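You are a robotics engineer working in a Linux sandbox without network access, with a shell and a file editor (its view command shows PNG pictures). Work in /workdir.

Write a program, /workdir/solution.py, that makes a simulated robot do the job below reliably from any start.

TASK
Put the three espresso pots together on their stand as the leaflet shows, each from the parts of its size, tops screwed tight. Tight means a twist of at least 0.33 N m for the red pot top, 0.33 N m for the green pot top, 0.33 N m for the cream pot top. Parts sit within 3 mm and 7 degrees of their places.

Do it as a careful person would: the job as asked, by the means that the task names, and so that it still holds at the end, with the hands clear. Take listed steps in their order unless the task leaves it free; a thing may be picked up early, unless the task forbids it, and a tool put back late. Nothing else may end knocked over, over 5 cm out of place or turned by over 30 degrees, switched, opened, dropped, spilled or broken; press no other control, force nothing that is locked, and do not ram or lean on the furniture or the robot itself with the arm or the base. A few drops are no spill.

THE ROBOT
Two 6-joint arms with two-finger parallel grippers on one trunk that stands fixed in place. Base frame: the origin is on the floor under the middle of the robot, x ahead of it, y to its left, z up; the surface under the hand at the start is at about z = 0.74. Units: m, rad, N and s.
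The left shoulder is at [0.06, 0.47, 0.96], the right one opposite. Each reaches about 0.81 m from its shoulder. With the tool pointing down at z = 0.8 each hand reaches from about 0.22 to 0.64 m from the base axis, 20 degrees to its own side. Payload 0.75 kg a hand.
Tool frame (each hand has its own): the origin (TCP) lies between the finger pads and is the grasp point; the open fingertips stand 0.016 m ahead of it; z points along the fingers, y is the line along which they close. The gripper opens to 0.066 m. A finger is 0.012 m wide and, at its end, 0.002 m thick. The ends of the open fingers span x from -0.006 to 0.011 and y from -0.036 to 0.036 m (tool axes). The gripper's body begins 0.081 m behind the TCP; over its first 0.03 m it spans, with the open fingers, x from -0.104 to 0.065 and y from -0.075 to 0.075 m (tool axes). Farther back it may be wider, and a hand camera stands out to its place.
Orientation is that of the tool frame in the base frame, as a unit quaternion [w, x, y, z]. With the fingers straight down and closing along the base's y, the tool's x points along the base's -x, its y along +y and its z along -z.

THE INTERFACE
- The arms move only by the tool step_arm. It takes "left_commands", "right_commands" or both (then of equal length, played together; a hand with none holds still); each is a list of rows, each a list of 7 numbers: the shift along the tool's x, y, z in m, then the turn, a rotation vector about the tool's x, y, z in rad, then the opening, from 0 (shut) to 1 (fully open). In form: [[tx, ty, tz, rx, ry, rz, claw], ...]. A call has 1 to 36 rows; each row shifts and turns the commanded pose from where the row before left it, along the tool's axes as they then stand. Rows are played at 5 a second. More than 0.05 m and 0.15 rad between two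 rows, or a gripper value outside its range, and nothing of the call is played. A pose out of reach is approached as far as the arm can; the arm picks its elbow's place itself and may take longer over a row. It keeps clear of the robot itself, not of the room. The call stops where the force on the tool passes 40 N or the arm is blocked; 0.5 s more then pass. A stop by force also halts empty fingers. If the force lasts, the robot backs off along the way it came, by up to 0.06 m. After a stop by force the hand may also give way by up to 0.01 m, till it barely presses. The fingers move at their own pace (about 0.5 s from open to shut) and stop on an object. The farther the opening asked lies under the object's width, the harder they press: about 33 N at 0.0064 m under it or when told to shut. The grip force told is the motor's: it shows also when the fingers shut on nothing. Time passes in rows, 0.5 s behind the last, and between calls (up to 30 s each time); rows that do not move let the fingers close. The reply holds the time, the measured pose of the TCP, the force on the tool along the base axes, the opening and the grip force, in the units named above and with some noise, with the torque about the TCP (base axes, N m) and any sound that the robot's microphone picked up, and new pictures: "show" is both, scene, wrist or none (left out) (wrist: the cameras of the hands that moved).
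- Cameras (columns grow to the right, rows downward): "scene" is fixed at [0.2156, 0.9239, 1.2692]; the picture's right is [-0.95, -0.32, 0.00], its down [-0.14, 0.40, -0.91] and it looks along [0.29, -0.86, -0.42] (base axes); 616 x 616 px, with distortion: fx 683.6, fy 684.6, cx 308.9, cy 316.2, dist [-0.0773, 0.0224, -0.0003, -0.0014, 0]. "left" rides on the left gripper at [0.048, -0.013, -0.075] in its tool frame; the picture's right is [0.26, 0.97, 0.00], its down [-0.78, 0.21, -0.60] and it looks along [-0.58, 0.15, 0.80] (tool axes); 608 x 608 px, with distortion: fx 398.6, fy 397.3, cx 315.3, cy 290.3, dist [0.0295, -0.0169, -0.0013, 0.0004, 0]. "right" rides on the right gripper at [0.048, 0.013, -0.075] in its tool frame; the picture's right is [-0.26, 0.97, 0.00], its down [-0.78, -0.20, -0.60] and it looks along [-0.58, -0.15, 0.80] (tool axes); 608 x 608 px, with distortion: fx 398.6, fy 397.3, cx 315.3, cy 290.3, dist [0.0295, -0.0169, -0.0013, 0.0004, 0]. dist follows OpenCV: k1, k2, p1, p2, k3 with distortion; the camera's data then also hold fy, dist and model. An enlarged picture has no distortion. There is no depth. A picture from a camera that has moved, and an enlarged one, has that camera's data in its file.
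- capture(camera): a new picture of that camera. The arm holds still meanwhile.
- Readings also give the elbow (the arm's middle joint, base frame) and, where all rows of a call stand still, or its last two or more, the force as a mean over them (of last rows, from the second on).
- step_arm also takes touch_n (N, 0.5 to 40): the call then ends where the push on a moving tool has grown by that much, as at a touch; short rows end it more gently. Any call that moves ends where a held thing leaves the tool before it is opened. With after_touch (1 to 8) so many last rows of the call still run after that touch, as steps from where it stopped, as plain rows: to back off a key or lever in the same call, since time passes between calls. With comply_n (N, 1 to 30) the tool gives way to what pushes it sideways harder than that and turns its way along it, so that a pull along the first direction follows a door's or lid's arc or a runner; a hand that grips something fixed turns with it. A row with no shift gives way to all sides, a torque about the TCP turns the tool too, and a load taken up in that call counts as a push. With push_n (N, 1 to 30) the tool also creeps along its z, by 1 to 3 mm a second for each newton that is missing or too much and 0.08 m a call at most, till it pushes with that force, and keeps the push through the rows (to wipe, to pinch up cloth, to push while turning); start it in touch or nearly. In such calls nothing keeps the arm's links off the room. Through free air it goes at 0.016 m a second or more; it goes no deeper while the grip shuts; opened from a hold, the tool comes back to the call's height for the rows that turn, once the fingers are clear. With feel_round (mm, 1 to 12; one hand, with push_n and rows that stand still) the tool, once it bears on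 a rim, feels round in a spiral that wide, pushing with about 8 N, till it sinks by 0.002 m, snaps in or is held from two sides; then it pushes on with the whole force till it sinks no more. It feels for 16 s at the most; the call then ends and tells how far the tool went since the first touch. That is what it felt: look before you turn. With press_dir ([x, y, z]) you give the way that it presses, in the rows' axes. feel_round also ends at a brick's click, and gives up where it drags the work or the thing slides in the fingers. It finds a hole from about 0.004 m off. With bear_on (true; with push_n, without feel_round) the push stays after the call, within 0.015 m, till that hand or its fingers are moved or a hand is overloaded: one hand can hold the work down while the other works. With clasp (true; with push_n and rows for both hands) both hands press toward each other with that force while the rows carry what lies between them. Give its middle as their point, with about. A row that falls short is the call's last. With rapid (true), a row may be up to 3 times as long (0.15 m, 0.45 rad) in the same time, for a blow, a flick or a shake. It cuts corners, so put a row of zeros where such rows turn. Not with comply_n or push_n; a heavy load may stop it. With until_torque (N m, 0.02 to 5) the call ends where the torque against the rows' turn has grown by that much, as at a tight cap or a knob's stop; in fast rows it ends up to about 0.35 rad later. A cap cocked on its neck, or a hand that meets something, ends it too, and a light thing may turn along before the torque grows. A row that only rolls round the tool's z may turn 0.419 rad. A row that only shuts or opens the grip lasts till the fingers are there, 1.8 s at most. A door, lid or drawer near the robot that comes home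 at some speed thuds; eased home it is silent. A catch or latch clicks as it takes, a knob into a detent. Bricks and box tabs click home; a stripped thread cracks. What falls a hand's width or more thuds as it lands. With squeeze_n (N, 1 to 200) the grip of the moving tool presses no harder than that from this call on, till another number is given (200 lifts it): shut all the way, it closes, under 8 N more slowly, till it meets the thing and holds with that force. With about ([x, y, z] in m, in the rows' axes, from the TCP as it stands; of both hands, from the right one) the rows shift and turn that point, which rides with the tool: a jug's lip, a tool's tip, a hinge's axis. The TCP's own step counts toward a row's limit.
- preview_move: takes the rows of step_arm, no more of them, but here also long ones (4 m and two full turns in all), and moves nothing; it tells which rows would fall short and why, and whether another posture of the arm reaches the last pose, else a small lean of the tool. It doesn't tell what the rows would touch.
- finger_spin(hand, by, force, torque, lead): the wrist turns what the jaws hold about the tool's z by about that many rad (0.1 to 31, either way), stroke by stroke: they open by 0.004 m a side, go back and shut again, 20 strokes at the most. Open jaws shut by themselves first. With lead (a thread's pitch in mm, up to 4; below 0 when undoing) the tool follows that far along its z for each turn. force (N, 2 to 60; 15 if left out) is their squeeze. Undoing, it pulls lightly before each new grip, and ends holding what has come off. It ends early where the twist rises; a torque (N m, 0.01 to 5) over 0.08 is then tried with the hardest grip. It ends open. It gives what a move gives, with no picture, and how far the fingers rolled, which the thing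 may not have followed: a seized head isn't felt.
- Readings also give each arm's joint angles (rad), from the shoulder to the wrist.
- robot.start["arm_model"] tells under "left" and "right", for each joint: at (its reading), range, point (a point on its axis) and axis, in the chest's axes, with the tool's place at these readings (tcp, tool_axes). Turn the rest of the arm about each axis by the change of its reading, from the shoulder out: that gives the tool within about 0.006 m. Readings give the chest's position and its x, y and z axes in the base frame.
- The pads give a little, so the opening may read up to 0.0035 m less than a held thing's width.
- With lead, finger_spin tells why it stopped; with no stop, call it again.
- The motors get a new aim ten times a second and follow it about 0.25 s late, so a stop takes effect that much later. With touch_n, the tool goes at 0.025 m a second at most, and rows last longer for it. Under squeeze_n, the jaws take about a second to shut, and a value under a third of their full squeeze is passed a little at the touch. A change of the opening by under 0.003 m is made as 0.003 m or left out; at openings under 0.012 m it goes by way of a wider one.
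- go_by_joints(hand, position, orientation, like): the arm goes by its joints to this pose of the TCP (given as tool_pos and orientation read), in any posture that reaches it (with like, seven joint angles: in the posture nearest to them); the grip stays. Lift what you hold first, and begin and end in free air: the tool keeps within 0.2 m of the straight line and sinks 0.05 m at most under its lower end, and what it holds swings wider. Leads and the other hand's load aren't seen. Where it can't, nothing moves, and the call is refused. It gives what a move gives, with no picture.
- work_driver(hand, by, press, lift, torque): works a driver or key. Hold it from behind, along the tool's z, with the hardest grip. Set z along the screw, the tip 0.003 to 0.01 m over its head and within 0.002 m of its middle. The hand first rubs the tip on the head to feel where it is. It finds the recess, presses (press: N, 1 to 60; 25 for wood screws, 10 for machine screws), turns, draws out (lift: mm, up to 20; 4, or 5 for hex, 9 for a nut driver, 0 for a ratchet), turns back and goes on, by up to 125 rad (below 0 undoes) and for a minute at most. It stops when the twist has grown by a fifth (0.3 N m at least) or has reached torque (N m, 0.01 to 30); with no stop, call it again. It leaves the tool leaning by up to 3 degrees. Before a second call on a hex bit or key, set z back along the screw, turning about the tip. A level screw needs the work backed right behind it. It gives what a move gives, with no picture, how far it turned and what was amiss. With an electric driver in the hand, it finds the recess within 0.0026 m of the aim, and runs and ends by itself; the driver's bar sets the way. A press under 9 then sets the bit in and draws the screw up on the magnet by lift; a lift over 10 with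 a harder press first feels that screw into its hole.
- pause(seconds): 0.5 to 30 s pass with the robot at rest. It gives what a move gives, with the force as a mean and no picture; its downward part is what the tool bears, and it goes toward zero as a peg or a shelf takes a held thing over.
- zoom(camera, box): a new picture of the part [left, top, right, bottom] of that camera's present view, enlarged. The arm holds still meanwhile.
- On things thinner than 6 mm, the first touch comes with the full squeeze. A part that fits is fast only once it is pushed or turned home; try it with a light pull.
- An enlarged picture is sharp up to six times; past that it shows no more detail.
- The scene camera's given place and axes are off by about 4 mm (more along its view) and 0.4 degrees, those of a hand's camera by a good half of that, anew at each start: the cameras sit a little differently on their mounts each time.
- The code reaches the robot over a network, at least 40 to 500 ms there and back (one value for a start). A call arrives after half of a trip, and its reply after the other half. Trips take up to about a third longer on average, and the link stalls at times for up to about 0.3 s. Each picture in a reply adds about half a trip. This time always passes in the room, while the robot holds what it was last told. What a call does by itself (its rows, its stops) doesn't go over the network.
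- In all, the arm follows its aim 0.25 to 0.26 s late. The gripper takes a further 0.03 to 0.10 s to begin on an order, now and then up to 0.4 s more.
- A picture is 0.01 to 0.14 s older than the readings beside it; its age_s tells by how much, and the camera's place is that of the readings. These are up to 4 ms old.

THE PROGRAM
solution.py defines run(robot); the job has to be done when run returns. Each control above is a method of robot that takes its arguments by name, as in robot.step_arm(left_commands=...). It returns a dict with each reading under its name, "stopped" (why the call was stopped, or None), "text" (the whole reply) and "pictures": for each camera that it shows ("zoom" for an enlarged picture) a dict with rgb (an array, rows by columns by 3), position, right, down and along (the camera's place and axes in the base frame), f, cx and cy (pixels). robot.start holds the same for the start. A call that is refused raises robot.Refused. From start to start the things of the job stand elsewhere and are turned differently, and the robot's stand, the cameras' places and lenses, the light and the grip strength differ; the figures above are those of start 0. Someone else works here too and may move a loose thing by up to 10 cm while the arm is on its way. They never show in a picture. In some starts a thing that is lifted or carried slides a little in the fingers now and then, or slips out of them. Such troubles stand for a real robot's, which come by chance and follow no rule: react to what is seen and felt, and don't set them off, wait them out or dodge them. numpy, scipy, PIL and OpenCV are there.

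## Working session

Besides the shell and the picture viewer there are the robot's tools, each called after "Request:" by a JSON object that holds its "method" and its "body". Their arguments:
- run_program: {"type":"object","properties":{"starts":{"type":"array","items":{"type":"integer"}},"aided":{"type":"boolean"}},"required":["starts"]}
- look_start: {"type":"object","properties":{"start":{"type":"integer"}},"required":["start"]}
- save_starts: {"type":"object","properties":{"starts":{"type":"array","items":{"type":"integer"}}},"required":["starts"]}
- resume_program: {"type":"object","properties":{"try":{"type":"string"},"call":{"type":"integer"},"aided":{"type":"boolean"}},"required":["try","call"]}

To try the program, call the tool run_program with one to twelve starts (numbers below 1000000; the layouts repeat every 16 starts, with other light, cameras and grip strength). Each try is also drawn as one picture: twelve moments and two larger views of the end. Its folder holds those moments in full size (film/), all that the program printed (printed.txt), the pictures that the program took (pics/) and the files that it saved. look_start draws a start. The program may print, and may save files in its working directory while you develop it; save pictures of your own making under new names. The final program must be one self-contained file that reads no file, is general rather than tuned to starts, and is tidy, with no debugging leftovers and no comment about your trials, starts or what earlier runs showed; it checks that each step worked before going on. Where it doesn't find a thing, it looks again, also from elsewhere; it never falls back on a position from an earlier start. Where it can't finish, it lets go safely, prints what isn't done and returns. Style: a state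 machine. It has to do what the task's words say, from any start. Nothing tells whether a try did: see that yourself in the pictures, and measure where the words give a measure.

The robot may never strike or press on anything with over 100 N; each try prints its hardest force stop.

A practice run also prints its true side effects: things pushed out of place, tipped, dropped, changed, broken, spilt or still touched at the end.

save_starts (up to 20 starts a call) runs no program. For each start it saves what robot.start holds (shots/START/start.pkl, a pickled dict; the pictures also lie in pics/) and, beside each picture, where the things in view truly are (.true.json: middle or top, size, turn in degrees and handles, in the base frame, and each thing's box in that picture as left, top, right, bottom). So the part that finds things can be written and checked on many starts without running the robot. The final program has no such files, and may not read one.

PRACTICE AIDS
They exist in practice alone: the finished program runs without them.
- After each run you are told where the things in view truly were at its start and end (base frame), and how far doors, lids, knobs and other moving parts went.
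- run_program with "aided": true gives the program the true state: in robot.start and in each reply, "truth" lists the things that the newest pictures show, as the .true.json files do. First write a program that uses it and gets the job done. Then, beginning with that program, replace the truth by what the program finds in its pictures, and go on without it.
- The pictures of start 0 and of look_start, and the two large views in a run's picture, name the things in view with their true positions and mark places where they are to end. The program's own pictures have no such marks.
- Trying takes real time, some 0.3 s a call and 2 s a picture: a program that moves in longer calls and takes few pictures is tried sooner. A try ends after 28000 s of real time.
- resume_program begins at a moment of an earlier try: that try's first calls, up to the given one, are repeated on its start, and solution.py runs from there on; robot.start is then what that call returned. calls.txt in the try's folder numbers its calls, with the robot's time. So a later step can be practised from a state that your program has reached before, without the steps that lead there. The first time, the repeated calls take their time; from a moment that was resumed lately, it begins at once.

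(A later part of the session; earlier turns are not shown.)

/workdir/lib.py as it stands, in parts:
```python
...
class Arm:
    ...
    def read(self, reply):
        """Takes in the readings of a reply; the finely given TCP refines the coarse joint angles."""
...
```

```bash
cd /workdir; cat src/70_job.py
```

```text
# ---------------------------------------------------------------- the job

def sighting_pose(hand, target, distance, heading, lean, twist=np.eye(4)):
    """A tool pose that faces a target, leant no more than it needs to be; None if there is none."""
    for more in np.arange(0, 1.15, 0.05):
        pose = hand.facing(target, distance, tool_down(heading, lean + more) @ twist)
        pose[Z, 3] = max(pose[Z, 3], TABLE + 0.13)
        if hand.margin(hand.joints(pose)) > 0.1:
            return pose
    return None


def way_out(pose):
    """The way nearest to straight up along which open fingers leave what is between them."""
    return unit(np.array([0, 0, 1.0]) - pose[Z, Y] * pose[:3, Y])


class Job:
    """The state machine. Each state is a method that does one step, checks it, and names the next state."""

    PATIENCE = 8
    SIGHTINGS = [(0.33, 0, 0, 0), (0.25, 0.1, -1, 0), (0.22, 0.4, -2.2, 0), (0.22, 0.35, 0, 0.3), (0.22, 0.8, 0, 0),
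                 (0.22, 0.35, 0, -0.3), (0.25, 0.1, 1, 0), (0.22, 0.4, 2.2, 0)]
    SURVEY = np.array([(0.32, 0.08), (0.32, 0.3), (0.32, 0.54), (0.48, 0.44), (0.48, 0.18), (0.62, 0.08), (0.62, 0.32),
                       (0.62, 0.56), (0.76, 0.44), (0.76, 0.2)])
    CORNERS = np.array([(0.255, -0.72), (0.86, 0.66)])
    THREAD_PITCH, THREAD_DEPTH, TIGHT = 2.5 * MM, 5 * MM, 0.33

    def __init__(self, robot):
        self.robot, self.room = robot, Room()
        self.hands = [Hand(robot, side) for side in ("left", "right")]
        self.steps = [self.room.parts[kind, size] for kind in STEPS for size in range(3)]
        self.state, self.setbacks = "calibrate", 0
        self.hand, self.part, self.way = self.hands[0], None, None
        self.looks, self.origin, self.span, self.inside = 0, None, 0.0, False

    def step(self):
        try:
            self.state = getattr(self, self.state)()
        except (Trouble, self.robot.Refused) as trouble:
            print(f"In state {self.state}: {trouble}")
            (self.part or self).setbacks += 1
            self.state = {"recover": "finish", "finish": None}.get(self.state, "recover")

    # ------------------------------------------------------------ helpers

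    def park(self, hand):
        if not hand.parked:
            hand.open_to(FULL_OPENING)
            hand.follow(self.room.path(hand, shift(0.3, -0.47 * hand.mirror, 1.03) @ tool_down(0)))
            hand.parked = True

    def travel(self, hand, pose):
        """Takes a hand through free air to a pose, with the other one out of its way."""
        self.park(self.hands[hand is self.hands[0]])
        self.hand, hand.parked = hand, False
        hand.follow(self.room.path(hand, pose), speed=0.65 if hand.load else 1, rest=1)

    def overlook(self, places, distance, aside=0.0):
        """Views from above of some places on the table, each by the hand on that side."""
        views = []
        for place in sorted(places, key=lambda place: (place[Y] < 0) != (self.hand.side == "right")):
            hand, target = self.hands[int(place[Y] < 0)], np.r_[place[:2], TABLE]
            pose = sighting_pose(hand, target, distance, 0.6 * hand.heading_to(target) + aside * hand.mirror, -0.25)
            if pose is not None:
                hand.open_to(FULL_OPENING)
                self.travel(hand, pose)
                views.append(hand.look())
        return views

    def search(self, views, low, high):
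        """Looks in the views for all parts that have no pose."""
        for view in views:
            view.cover([apply(self.room.leaflet, Leaflet.CORNERS)])
        wanted = [part for part in self.room.parts.values() if part.pose is None and (part in self.steps or not self.part)]
        area = Area(np.maximum(low, self.CORNERS[0]), np.minimum(high, self.CORNERS[1]))
        Search(views, area).find(wanted, self.room.known())

    def look_at(self, part):
        return self.hand.look(apply(part.pose, [0, 0, part.shape.height * 0.6]), part.shape.radius + 28 * MM)

    def examine(self, part, view):
        """Measures a loose part anew. False if it isn't there."""
        fit = examined(part, view, near(self.room.known(part), part.pose, 70 * MM))
        found = fit.support > part.LEAST - 0.05 and part.lowest(fit.pose) > TABLE - 7 * MM
        if found:
            part.pose = part.oriented(fit.pose, [view])
        return found

    def hiders(self, thing):
        return near(self.room.known(thing), thing.pose, 0.2)

    def measure_seat(self):
        """Measures what takes the part anew, and with it the rest of that pot."""
        seat, pot = self.room.seat_of(self.part), self.room.pot(self.part.size)
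        view = self.look_at(seat)
        for reach in (4 * MM, 12 * MM):
            fit = seat_fit(seat, view, self.hiders(seat), reach)
            if fit.support > 0.35:
                move = fit.pose @ inverse(seat.pose)
                for thing in {seat, *pot}:
                    thing.pose = move @ thing.pose
                return
        raise Trouble(f"the place of the {self.part.name} is not seen")

    def measure_load(self, least=0.0):
        """Measures how the part lies in the fingers; a change under the least is left out."""
        hand, part = self.hand, self.part
        part.pose = hand.pose() @ hand.load_pose
        fit = held_fit(part, self.look_at(part), hand.pose())
        if fit.support < 0.25:
            raise Trouble(f"the {part.name} is not seen in the fingers")
        if length(apply(fit.pose, part.points()) - apply(part.pose, part.points())).mean() > least:
            part.pose, hand.load_pose = fit.pose, inverse(hand.pose()) @ fit.pose

    def delivery(self):
        """The tool pose that has the held part at its place."""
        place = self.way.place
        if self.way.final:
            place = self.room.place_of(self.part)
            place = place @ turn(Z, self.part.SPINS[np.abs(wrapped(self.part.SPINS + yaw_of(place) - yaw_of(self.way.place))).argmin()])
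        return place @ inverse(self.hand.load_pose)

    def reach(self, pose, point, height):
        """Brings the open fingers down round something from a height."""
        hand, above = self.hand, shift(*height * way_out(pose)) @ pose
        hand.glide(above, speed=0.4)
        hand.settle(above, point, across=1 * MM, along=2.5 * MM, tries=5)
        hand.glide(pose, speed=0.15)
        hand.settle(pose, point, across=1 * MM, along=0.8 * MM, tries=5)

    def shut(self, squeeze):
        """Shuts the fingers; a part that shifts between them as they close may stop the call."""
        try:
            self.hand.grip(0, squeeze_n=squeeze)
        except Trouble:
            self.hand.grip(0)

    def let_go(self):
        """Frees the fingers from what they are round or in, and lifts them off it."""
        hand = self.hand
        hand.load = None
        hand.grip(max(self.span - 19 * MM, 14 * MM) if self.inside else max(hand.opening + 9 * MM, 13 * MM))
        hand.withdraw(30 * MM * way_out(hand.pose()), speed=0.3)
        self.inside = False

    def holds(self):
        return self.hand.opening > max(1.5 * MM, 0.5 * self.part.width)

    # ------------------------------------------------------------ getting to know the room

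    def calibrate(self):
        """Finds the stand, and learns from sightings of it how the arms and cameras truly sit."""
        for hand in self.hands:
            hand.synchronise()
            self.park(hand)
            hand.find_mount(self.robot.capture(camera=hand.side)["pictures"][hand.side])
        middle, picture = np.array([0.5, 0, TABLE]), self.robot.capture(camera="scene")["pictures"]["scene"]
        fit = find_stand(View(picture, camera_pose(picture)), middle)
        fit = fit or next(filter(None, (find_stand(view, middle) for view in self.overlook([(0.5, 0.1), (0.5, -0.1)], 0.42))), None)
        if fit is None:
            raise Trouble("the stand is not seen")
        calibration = Calibration(self.hands, shift(*fit.pose[:2, 3], TABLE) @ turn(Z, yaw_of(fit.pose)))
        for hand, (distance, lean, roll, side) in itertools.product(self.hands, self.SIGHTINGS):
            target = calibration.stand[:3, 3]
            pose = sighting_pose(hand, target, distance, hand.heading_to(target), lean, turn(X, side) @ turn(Z, roll))
            if pose is not None:
                self.travel(hand, pose)
                view = hand.look()
                start = slid(Stand(), calibration.stand, [view], 0.03 if hand.sightings else 0.06)[0]
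                fit = Fit(Stand(), start, [0.02] * 3 + [0.06] * 3, [view], np.array([10, 7, 5, 3, 2, 1.5]) * MM)
                if fit.support > 0.45:
                    calibration.add(view, fit)
                    calibration.solve()
        if min(len(hand.sightings) for hand in self.hands) < 4:
            raise Trouble("the stand was not seen from enough sides")
        self.room.set_stand(calibration.stand)
        return "survey"

    def survey(self):
        """Looks over the whole table for the leaflet and the loose parts; again from elsewhere if one is missing."""
        room, views = self.room, []
        for part in self.steps:
            part.pose = part.pose if part.placed else None
        for offset, distance, aside in (((0, 0), 0.42, 0), ((0.03, 0.05), 0.36, 0.7)):
            views += self.overlook([*(self.SURVEY + offset), *((self.SURVEY + offset) * [1, -1])], distance, aside)
            room.leaflet = find_leaflet(views, room.stand) if room.leaflet is None else room.leaflet
            if room.leaflet is not None:
                self.search(views, *self.CORNERS)
                if all(part.pose is not None for part in self.steps):
                    break
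        if room.leaflet is None:
            raise Trouble("the leaflet is not seen")
        for size in range(3):
            cup, basket = room.parts[Cup, size], room.parts[Basket, size]
            if cup.pose is None and basket.pose is not None and not basket.placed and not lying(basket.pose):
                cup.pose = shift(*basket.pose[:2, 3], BOARD) if basket.pose[Z, 3] > TABLE + 5 * MM else None
        room.bare = bare_spots(views)
        return "choose"

    def locate(self):
        """Looks for a part round the place where it was last, and then everywhere."""
        place, self.part.pose = self.part.pose[:2, 3], None
        self.part.setbacks += 1
        views = self.overlook(place + np.array([(-0.06, 0), (0.03, 0.07), (0.03, -0.07)]), 0.33)
        if views:
            self.search(views, place - 0.2, place + 0.2)
        return "choose"

    # ------------------------------------------------------------ moving a part

    def choose(self):
        """Takes the leaflet's next step, for the pots that have not been given up."""
        lost = {part.size for part in self.steps if part.setbacks > self.PATIENCE}
        due = [part for part in self.steps if part.size not in lost and not (part.placed and part.tight)]
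        if not due:
            return "finish"
        self.part, self.looks = due[0], 0
        if self.part.pose is None:
            self.part.setbacks += self.PATIENCE // 2
            return "survey"
        if self.part.placed:
            return "enter"
        self.way = self.room.route(self.hands, self.part)
        if self.way.cost == np.inf:
            print(f"No hand can take the {self.part.name} where it is seen.")
            return "locate"
        return "approach"

    def approach(self):
        """Measures the part from close by, with the hand turned as it will take it."""
        part, hand = self.part, self.way.hand
        hand.open_to(part.width + 14 * MM)
        pose = part.pose @ self.way.grasp
        self.travel(hand, self.room.vantage(hand, shift(*part.over() * way_out(pose)) @ pose, part))
        if not self.examine(part, self.look_at(part)):
            print(f"The {part.name} is not where it was.")
            return "locate"
        part.pose, self.looks = part.levelled(part.pose), self.looks + 1
        self.way = self.room.route(self.hands if self.looks < 3 else [hand], part)
        if self.way.cost == np.inf:
            raise Trouble(f"no hand can take the {part.name}")
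        turned = length(between(hand.pose(), part.pose @ self.way.grasp)[3:])
        return "approach" if self.looks < 4 and (self.way.hand is not hand or turned > 0.4) else "take"

    def take(self):
        """Grips the part, checks its width, and lifts it."""
        part, hand = self.part, self.hand
        self.reach(part.pose @ self.way.grasp, Fingers.TIP, part.over())
        self.shut(part.SQUEEZE)
        if not self.holds() or abs(hand.opening - part.width) > 3.5 * MM:
            raise Trouble(f"the fingers did not close on the {part.name} as they should")
        pads = Fingers.TIP - [0, 0, part.bite]
        hand.load, hand.load_pose, self.origin = part, inverse(hand.pose()) @ part.pose, part.pose
        hand.load_pose[Y, 3] -= apply(hand.load_pose @ self.way.grasp, pads)[Y]
        lifts = np.array([shift(z=height * MM) for height in (20, 35, 50, 65, 80)])
        gaps = self.room.clearance(apply(lifts @ hand.pose(), hand.points()), [part])
        hand.withdraw(lifts[np.argmax(gaps >= min(8 * MM, gaps.max())), :3, 3], speed=0.3)
        return "carry"

    def carry(self):
        """Brings the part over its place, and measures both from there."""
        part, hand, room = self.part, self.hand, self.room
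        pose = shift(z=part.hover()) @ self.delivery()
        seat = room.seat_of(part)
        others = [other for other in room.pot(part.size) if other is not seat]
        self.travel(hand, room.vantage(hand, pose, seat, others) if self.way.final else shift(z=20 * MM) @ pose)
        if not self.holds():
            raise Trouble(f"the {part.name} has slipped out")
        self.measure_load()
        if self.way.final:
            self.measure_seat()
        return "lower"

    def lower(self):
        """Lines the part up over its place, lowers it as far as the fingers allow, and lets go."""
        part, hand = self.part, self.hand
        entry, stop = (part.ENTRY * MM, part.STOP * MM) if self.way.final else (4 * MM, -1 * MM)
        hand.glide(*(shift(z=height) @ self.delivery() for height in (part.hover(), entry + 3 * MM)), speed=0.3, rest=1)
        self.measure_load(1 * MM)
        pose, point = self.delivery(), hand.load_pose[:3, 3]
        hand.settle(shift(z=entry) @ pose, point, across=0.45 * MM, along=(2 if stop < entry else 1.3) * MM, tries=10)
        if stop < entry:
            hand.sink(shift(z=stop) @ pose, point)
        part.pose = pose @ hand.load_pose
        self.let_go()
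        return "verify" if self.way.final else "choose"

    def verify(self):
        """Checks that the part sits in its place."""
        part, hand, room = self.part, self.hand, self.room
        place = room.place_of(part)
        part.pose = shift(*place[:3, 3]) @ turn(Z, yaw_of(part.pose))
        self.travel(hand, room.vantage(hand, shift(z=-15 * MM) @ hand.pose(), part, room.pot(part.size)))
        view = self.look_at(part)
        fit = placed_fit(part, view, self.hiders(part))
        if fit.support > part.LEAST - 0.05:
            part.pose = part.oriented(fit.pose, [view])
        elif not self.examine(part, view):
            print(f"The {part.name} is not in its place.")
            return "locate"
        miss = part.pose[:3, 3] - place[:3, 3]
        twisted = len(part.SPINS) < len(SPINS) and abs(wrapped(yaw_of(part.pose) - yaw_of(place), np.pi / 5)) > 6 * DEG
        if length(miss[:2]) < 3 * MM and miss[Z] < 2 * MM and tilt_of(part.pose) < 2.7 * DEG and not twisted:
            part.pose, part.placed = shift(z=-miss[Z]) @ part.levelled(part.pose), True
            return "choose"
        print(f"The {part.name} does not sit well.")
        part.setbacks += 1
        fits = room.parts[Boiler, part.size].width + length(miss[:2]) + 2 * MM < FULL_OPENING
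        flat = isinstance(part, (Gasket, Disc)) and length(miss) < 8 * MM
        return "centre" if flat and fits and part.setbacks % 3 and part.setbacks <= self.PATIENCE else "choose"

    def centre(self):
        """Nudges a gasket or disc home, along its slope, by a light pinch of the boiler's neck."""
        hand, part, boiler = self.hand, self.part, self.room.parts[Boiler, self.part.size]
        miss = (part.pose - boiler.pose)[:2, 3]
        pose = self.room.pinch(hand, boiler, unit(part.pose[:2, Z] if tilt_of(part.pose) > 2 * DEG else miss))
        hand.open_to(FULL_OPENING)
        self.travel(hand, shift(z=35 * MM) @ pose)
        self.reach(shift(*miss / 2) @ pose, Fingers.TIP, 18 * MM)
        self.shut(6)
        self.let_go()
        return "verify"

    # ------------------------------------------------------------ screwing a top

    def enter(self):
        """Puts the fingers into the top, and spreads them to feel its width."""
        top = self.part
        self.way = self.room.strokes(self.hands, top)
        if self.way.cost == np.inf:
            raise Trouble(f"no hand can turn the {top.name}")
        hand, hub = self.way.hand, top.hub(self.way.lean)
        hand.open_to(max(top.span - 20 * MM, 15 * MM))
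        self.travel(hand, self.room.vantage(hand, shift(z=25 * MM) @ top.spread(self.way, 1), top))
        if not self.examine(top, self.look_at(top)):
            top.placed = False
            return "locate"
        top.pose = top.levelled(top.pose)
        self.inside, self.span = True, top.span
        self.reach(top.spread(self.way, 1), hub, 25 * MM)
        hand.grip(top.span + 8 * MM, rest=2, squeeze_n=200)
        self.span = hand.opening - 1 * MM
        return "stroke"

    def stroke(self):
        """Turns the top by one stroke while pressing the pot onto the stand, and feels the twist."""
        top, hand, way = self.part, self.hand, self.way
        hub, arc = top.hub(way.lean), hand.joints(top.spread(way, np.linspace(1, -1, 9)))
        hard = np.cumprod(top.rises()[::-1] > 0.12).sum()
        push = min(22 + 3 * hard, 31) if hard or top.turned > 10 else 14
        hand.press(arc[0], hub, (0, 0, 4, 8), self.span - 2 * MM)
        hand.press(arc[0], hub, (12, push), self.span + 4 * MM)
        hand.follow(arc, speed=0.6, rest=1, point=hub, push=push)
        top.twists.append(hand.reply[hand.side + "_wrist_torque"][Z])
        hand.press(arc[-1], hub, (8, 0), self.span - 2 * MM)
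        hand.grip(max(self.span - 19 * MM, 14 * MM), rest=1)
        if top.turned * self.THREAD_PITCH / (2 * np.pi) < self.THREAD_DEPTH:
            top.pose = shift(z=-way.half * self.THREAD_PITCH / np.pi) @ top.pose
        top.turned += 2 * way.half
        if (top.rises()[-3:] > self.TIGHT + 0.03).sum() >= 2 or hard > 6 + top.setbacks or top.turned > 22 + 6 * top.setbacks:
            return "leave"
        hand.follow(np.vstack([hand.q, arc[::-1]]), rest=1)
        hand.settle(top.spread(way, 1), hub, across=1 * MM, along=2 * MM, tries=2)
        return "stroke"

    def leave(self):
        """Takes the fingers out, and checks that the top has gone down its thread and is tight."""
        top, hand = self.part, self.hand
        self.let_go()
        self.travel(hand, self.room.vantage(hand, shift(z=-15 * MM) @ hand.pose(), top))
        if not self.examine(top, self.look_at(top)):
            raise Trouble(f"the {top.name} is not seen")
        depth = self.room.place_of(top)[Z, 3] - top.pose[Z, 3]
        top.pose, top.tight = top.levelled(top.pose), depth > 2.5 * MM and top.rises()[-4:].max() > self.TIGHT
        if not top.tight:
            print(f"The {top.name} is not tight yet.")
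            top.setbacks += 3
        return "choose"

    # ------------------------------------------------------------ setbacks, and the end

    def recover(self):
        """Frees the hand after a setback, keeping hold of a part if it still can go on with it."""
        hand, part = self.hand, self.part
        hand.read(self.robot.pause(seconds=1))
        hand.synchronise()
        if hand.load and self.holds():
            hand.withdraw([0, 0, 20 * MM])
            if part.setbacks > self.PATIENCE:
                self.way = self.way._replace(place=self.origin, final=False)
            if part.setbacks <= self.PATIENCE + 2:
                return "carry"
        if hand.load and not self.holds():
            part.pose, hand.load = hand.pose() @ hand.load_pose, None
            hand.withdraw([0, 0, 30 * MM])
            return "locate"
        if part is None:
            return "finish" if self.setbacks > 2 else "calibrate" if self.room.stand is None else "survey"
        self.let_go()
        return "choose"

    def finish(self):
        """Takes the hands clear, and tells what is not done."""
        for part in self.steps:
            if not (part.placed and part.tight):
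                print(f"Not done: the {part.name} is not {'tight' if part.placed else 'in its place'}.")
        for hand in sorted(self.hands, key=lambda hand: hand is not self.hand):
            self.park(hand)


def run(robot):
    job = Job(robot)
    while job.state:
        job.step()
```

```bash
cd /workdir; cat fo.py; cat ed.py; ls runs | tail -14; ls runs/043_start0 | sed 's/[0-9]\+/N/g' | sort | uniq -c | sort -rn | head -40; du -sh runs; df -h /workdir | tail -1
```

```text
"""fo.py RUN n n n ... : pictures with the logged fits drawn in"""
from dv import *
def fits(run):
    out=[]
    with open(run+'/fits.pkl','rb') as f:
        while True:
            try: out.append(pickle.load(f))
            except EOFError: return out
def viewof(run,n):
    p=loadpic(glob.glob(run+'/p%04d_*.pkl'%n)[0]); v=View(p,p['pose']); v.cover([apply(p['tool'],h) for h in Fingers(p['opening']).hulls()]); v.tool=p['tool']; v.q=p['q']; v.side=p['side']; v.opening=p['opening']; return v
def runof(a): return glob.glob('runs/%s*'%a)[0] if not os.path.isdir('runs/'+a) else 'runs/'+a
def overlay(run,n,F):
    v=viewof(run,n); im=v.rgb.copy()
    for (m,kind,nm,before,pose,sup,loc) in F:
        if m==n and len(loc[0]):
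            for u in v.project(apply(pose,loc[0])): cv2.circle(im,(int(u[0]*16),int(u[1]*16)),22,(255,0,255) if kind=='seat_fit' else (0,90,255),-1,cv2.LINE_AA,4)
    return im
if __name__=='__main__':
    ims=[];lab=[]
    for a in sys.argv[1:]:
        if '_' in a: run=runof(a); F=fits(run); continue
        ims.append(overlay(run,int(a),F)); lab.append(run[5:]+' '+a)
    n=len(ims); c=2 if n<=2 else 3 if n<=6 else 4 if n<=12 else 5
    sheet(ims,c,min(608,1500//c),labels=lab)
def sub(path,*pairs):
    s=open('/workdir/'+path).read()
    for a,b in zip(pairs[::2],pairs[1::2]):
        assert s.count(a)==1,(s.count(a),a)
        s=s.replace(a,b)
    open('/workdir/'+path,'w').write(s)
def swap(path,start,end,new):
    s=open('/workdir/'+path).read(); assert s.count(start)==1,(s.count(start),start)
    i=s.index(start); j=s.index(end,i+1) if end else len(s)
    open('/workdir/'+path,'w').write(s[:i]+new+s[j:])
041_start0
042_start0
043_start0
043_start33
043_start34
043_start35
043_start36
043_start37
043_start38
043_start39
043_start40
043_start41
043_start42
043_start43
     83 pN_right.pkl
     64 pN_left.pkl
     24 ckN_choose.pkl
     23 ckN_carry.pkl
     16 ckN_approach.pkl
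     15 ckN_take.pkl
     13 ckN_lower.pkl
     12 ckN_verify.pkl
     11 ckN_recover.pkl
      9 ckN_locate.pkl
      1 solution.py
      1 printed.txt
      1 pics
      1 log.jsonl
      1 lag.jsonl
      1 inch.txt
      1 fits.pkl
      1 film.png
      1 film
      1 dev.txt
      1 ckN_survey.pkl
      1 ckN_stroke.pkl
      1 ckN_leave.pkl
      1 ckN_finish.pkl
      1 ckN_enter.pkl
      1 ckN_end.pkl
      1 ckN_calibrate.pkl
      1 calls.txt
4.8G	runs
/dev/vda        252G  6.3G   75G   8% /
```

```bash
cd /workdir; for k in 0 33 34 35 36 37 38 39 40 41 42 43; do echo "== $k: $(wc -l < runs/043_start$k/log.jsonl) calls, t=$(tail -1 runs/043_start$k/log.jsonl | python3 -c "import sys,json; print(json.loads(sys.stdin.read()).get('time_s'))")"; uniq -c runs/043_start$k/printed.txt | cut -c1-150 | head -40; done
```

```text
== 0: 637 calls, t=1172.0
      1 In state take: the right arm was stopped: stopped in row 4 (right hand): the held thing left the tool; the commanded pose is now the measured 
      1 In state carry: the right arm was stopped: stopped in row 9 (right hand): the held thing left the tool; the commanded pose is now the measured
      7 No hand can take the large basket where it is seen.
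      1 The small disc does not sit well.
      9 In state carry: the place of the small top is not seen
      1 Not done: the large basket is not in its place.
      1 Not done: the large gasket is not in its place.
      1 Not done: the large disc is not in its place.
      1 Not done: the small top is not in its place.
      1 Not done: the large top is not in its place.
      1 Not done: the small lid is not in its place.
      1 Not done: the large lid is not in its place.
== 33: 979 calls, t=1856.4
      1 The large gasket does not sit well.
      2 The small disc does not sit well.
      1 The medium disc does not sit well.
      1 In state take: the left arm was stopped: stopped in row 5 (left hand): the force on the tool passed its limit at 40 N (the readings are from a
      1 The medium lid does not sit well.
== 34: 1064 calls, t=2032.2
      1 The small gasket does not sit well.
      2 The medium gasket does not sit well.
      2 The medium disc does not sit well.
      1 The large lid does not sit well.
== 35: 1254 calls, t=2303.2
      1 The medium boiler does not sit well.
      1 The large boiler does not sit well.
      1 The medium basket does not sit well.
      1 The medium gasket does not sit well.
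      1 The large gasket does not sit well.
      1 The medium disc does not sit well.
      1 In state stroke: the left arm was stopped: stopped in row 2 (left hand): the held thing left the tool; the commanded pose is now the measured 
      3 In state survey: the left arm was stopped: stopped in row 6 (left hand): the arm was blocked (hand on something outside); the commanded pose i
      9 In state carry: the place of the large top is not seen
      1 Not done: the small top is not in its place.
      1 Not done: the large top is not in its place.
      1 Not done: the small lid is not in its place.
      1 Not done: the large lid is not in its place.
== 36: 857 calls, t=1561.1
      2 The large boiler does not sit well.
      4 The large basket is not where it was.
      1 The large basket does not sit well.
      4 In state carry: the place of the large basket is not seen
      1 The small disc does not sit well.
      1 The medium disc does not sit well.
      9 In state take: the fingers did not close on the small top as they should
      1 Not done: the large basket is not in its place.
      1 Not done: the large gasket is not in its place.
      1 Not done: the large disc is not in its place.
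      1 Not done: the small top is not in its place.
      1 Not done: the large top is not in its place.
      1 Not done: the small lid is not in its place.
      1 Not done: the large lid is not in its place.
== 37: 829 calls, t=1749.1
      1 In state take: the right arm was stopped: stopped in row 4 (right hand): the held thing left the tool; the commanded pose is now the measured 
      1 The small basket is not where it was.
      9 The medium basket is not where it was.
      1 The small lid is not where it was.
      1 In state take: the fingers did not close on the small lid as they should
      1 The small lid is not where it was.
      1 The large lid is not where it was.
      1 Not done: the medium basket is not in its place.
      1 Not done: the medium gasket is not in its place.
      1 Not done: the medium disc is not in its place.
      1 Not done: the medium top is not in its place.
      1 Not done: the medium lid is not in its place.
== 38: 1437 calls, t=2388.6
      2 The small boiler does not sit well.
      1 In state take: the fingers did not close on the small gasket as they should
      1 The large gasket does not sit well.
      1 The small disc does not sit well.
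      1 The medium disc does not sit well.
      1 In state carry: the place of the small top is not seen
      1 In state leave: the small top is not seen
      1 In state carry: the place of the medium top is not seen
      1 In state stroke: the left arm was stopped: stopped in row 13 (left hand): the force on the tool passed its limit at 40 N (the readings are fro
      2 In state stroke: the left arm was stopped: stopped in row 3 (left hand): the force on the tool passed its limit at 40 N (the readings are from
      1 In state stroke: the left arm was stopped: stopped in row 18 (left hand): the force on the tool passed its limit at 40 N (the readings are fro
      1 In state stroke: the left arm was stopped: stopped in row 3 (left hand): the force on the tool passed its limit at 40 N (the readings are from
      9 In state carry: the place of the large top is not seen
      3 The medium lid is not where it was.
      1 Not done: the large top is not in its place.
      1 Not done: the large lid is not in its place.
== 39: 598 calls, t=1129.0
      2 The small boiler does not sit well.
      1 The medium boiler does not sit well.
      9 No hand can take the small basket where it is seen.
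      1 The medium basket does not sit well.
      1 In state take: the fingers did not close on the medium basket as they should
      1 The medium basket is not where it was.
      1 No hand can take the medium basket where it is seen.
      1 The medium basket is not where it was.
      2 The large basket is not where it was.
      1 The large basket does not sit well.
      1 In state carry: the large basket has slipped out
      1 Not done: the small basket is not in its place.
      1 Not done: the medium basket is not in its place.
      1 Not done: the large basket is not in its place.
      1 Not done: the small gasket is not in its place.
      1 Not done: the medium gasket is not in its place.
      1 Not done: the large gasket is not in its place.
      1 Not done: the small disc is not in its place.
      1 Not done: the medium disc is not in its place.
      1 Not done: the large disc is not in its place.
      1 Not done: the small top is not in its place.
      1 Not done: the medium top is not in its place.
      1 Not done: the large top is not in its place.
      1 Not done: the small lid is not in its place.
      1 Not done: the medium lid is not in its place.
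      1 Not done: the large lid is not in its place.
== 40: 589 calls, t=1176.1
      1 In state carry: the left arm was stopped: stopped in row 5 (left hand): the held thing left the tool; the commanded pose is now the measured o
      1 The large boiler does not sit well.
      9 The small basket is not where it was.
      3 No hand can take the medium basket where it is seen.
      1 In state locate: the left arm was stopped: stopped in row 4 (left hand): the force on the tool passed its limit at 40 N (the readings are from
      1 The medium basket is not where it was.
      1 The large basket is not in its place.
      1 In state survey: the left arm was stopped: stopped in row 5 (left hand): the force on the tool passed its limit at 53 N (the readings are from
      1 In state survey: the left arm was stopped: stopped in row 6 (left hand): the force on the tool passed its limit at 46 N (the readings are from
      1 Not done: the small basket is not in its place.
      1 Not done: the medium basket is not in its place.
      1 Not done: the large basket is not in its place.
      1 Not done: the small gasket is not in its place.
      1 Not done: the medium gasket is not in its place.
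      1 Not done: the large gasket is not in its place.
      1 Not done: the small disc is not in its place.
      1 Not done: the medium disc is not in its place.
      1 Not done: the large disc is not in its place.
      1 Not done: the small top is not in its place.
      1 Not done: the medium top is not in its place.
      1 Not done: the large top is not in its place.
      1 Not done: the small lid is not in its place.
      1 Not done: the medium lid is not in its place.
      1 Not done: the large lid is not in its place.
== 41: 912 calls, t=2110.2
      3 In state take: the fingers did not close on the medium boiler as they should
      1 The large boiler does not sit well.
      1 The medium basket is not in its place.
      2 The medium basket is not where it was.
      1 The large basket is not in its place.
      2 In state carry: the place of the small disc is not seen
      9 In state carry: the place of the small top is not seen
      1 Not done: the medium basket is not in its place.
      1 Not done: the large basket is not in its place.
      1 Not done: the medium gasket is not in its place.
      1 Not done: the large gasket is not in its place.
      1 Not done: the medium disc is not in its place.
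      1 Not done: the large disc is not in its place.
      1 Not done: the small top is not in its place.
      1 Not done: the medium top is not in its place.
      1 Not done: the large top is not in its place.
      1 Not done: the small lid is not in its place.
      1 Not done: the medium lid is not in its place.
      1 Not done: the large lid is not in its place.
== 42: 835 calls, t=1523.0
      1 The small boiler does not sit well.
      1 The small boiler is not where it was.
      1 The large boiler does not sit well.
      1 The large basket is not in its place.
      1 No hand can take the large basket where it is seen.
      1 The large basket is not where it was.
      2 The small disc does not sit well.
      9 In state carry: the place of the medium top is not seen
      1 Not done: the large basket is not in its place.
      1 Not done: the large gasket is not in its place.
      1 Not done: the large disc is not in its place.
      1 Not done: the medium top is not in its place.
      1 Not done: the large top is not in its place.
      1 Not done: the medium lid is not in its place.
      1 Not done: the large lid is not in its place.
== 43: 118 calls, t=None
```

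```bash
cd /workdir; for k in 0 33 34 35 38 41 42; do echo "== $k"; awk '/== approach .* top/{f=1} /== (enter|approach .* lid)/{f=0} f' runs/043_start$k/dev.txt | grep -E "approach|seat_fit" | awk '{k=$1" "$2; if ($1=="seat_fit") {c++; if (c<=2) print} else {c=0; print}}' | cut -c1-130 | grep -v "== approach" ; done
```

```text
== 0
      seat_fit 436 small boiler n55 sup 0.20 [1.4, 2.5, -0.0] tilt 0.0
      seat_fit 436 small boiler n79 sup 0.18 [-2.3, 5.0, -0.0] tilt 0.0
      seat_fit 517 medium boiler n8 sup 0.38 [0.4, -1.0, 0.0] tilt 0.0
== 33
      seat_fit 516 small boiler n90 sup 0.43 [0.6, 1.2, 0.1] tilt 0.0
      seat_fit 650 medium boiler n86 sup 0.53 [-0.3, 1.8, 0.1] tilt 0.0
      seat_fit 757 large boiler n63 sup 0.23 [1.3, 0.4, -0.0] tilt 0.1
      seat_fit 757 large boiler n92 sup 0.49 [-5.0, 1.5, 0.0] tilt 0.1
== 34
      seat_fit 504 small boiler n113 sup 0.47 [-1.4, 0.9, 0.1] tilt 0.0
      seat_fit 626 medium boiler n15 sup 0.45 [0.5, 0.1, 0.0] tilt 0.0
      seat_fit 799 large boiler n73 sup 0.42 [-2.4, 1.0, 0.0] tilt 0.1
== 35
      seat_fit 629 small boiler n53 sup 0.58 [-2.0, 0.2, -0.1] tilt 0.1
      seat_fit 1040 medium boiler n86 sup 0.43 [1.6, -2.2, 0.0] tilt 0.0
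      seat_fit 1155 large boiler n0 sup 0.00 [0.0, 0.0, 0.0] tilt 0.0
      seat_fit 1155 large boiler n0 sup 0.00 [0.0, 0.0, 0.0] tilt 0.0
== 38
      seat_fit 663 small boiler n46 sup 0.25 [0.3, 0.6, -0.0] tilt 0.0
      seat_fit 663 small boiler n46 sup 0.25 [0.3, 0.6, -0.0] tilt 0.0
      seat_fit 1014 medium boiler n3 sup 0.23 [1.0, 1.0, -0.0] tilt 0.1
      seat_fit 1014 medium boiler n3 sup 0.23 [1.0, 1.0, -0.0] tilt 0.1
      seat_fit 1289 large boiler n1 sup 0.09 [0.7, 0.1, 0.0] tilt 0.0
      seat_fit 1289 large boiler n1 sup 0.09 [0.7, 0.1, 0.0] tilt 0.0
== 41
      seat_fit 847 small boiler n77 sup 0.22 [0.2, 0.9, -0.0] tilt 0.0
      seat_fit 847 small boiler n77 sup 0.22 [0.2, 0.9, -0.0] tilt 0.0
== 42
      seat_fit 567 small boiler n81 sup 0.39 [-0.1, 1.5, -0.0] tilt 0.0
      seat_fit 738 medium boiler n7 sup 0.35 [1.2, -2.2, 0.0] tilt 0.0
      seat_fit 738 medium boiler n7 sup 0.35 [1.2, -2.2, 0.0] tilt 0.0
```

```bash
cd /workdir; python3 fo.py 043_start0 436 517 043_start33 516 757 043_start35 1155 043_start38 663 1014 1289 043_start41 847 043_start42 567 738 043_start34 626
```

```text
(no output)
```

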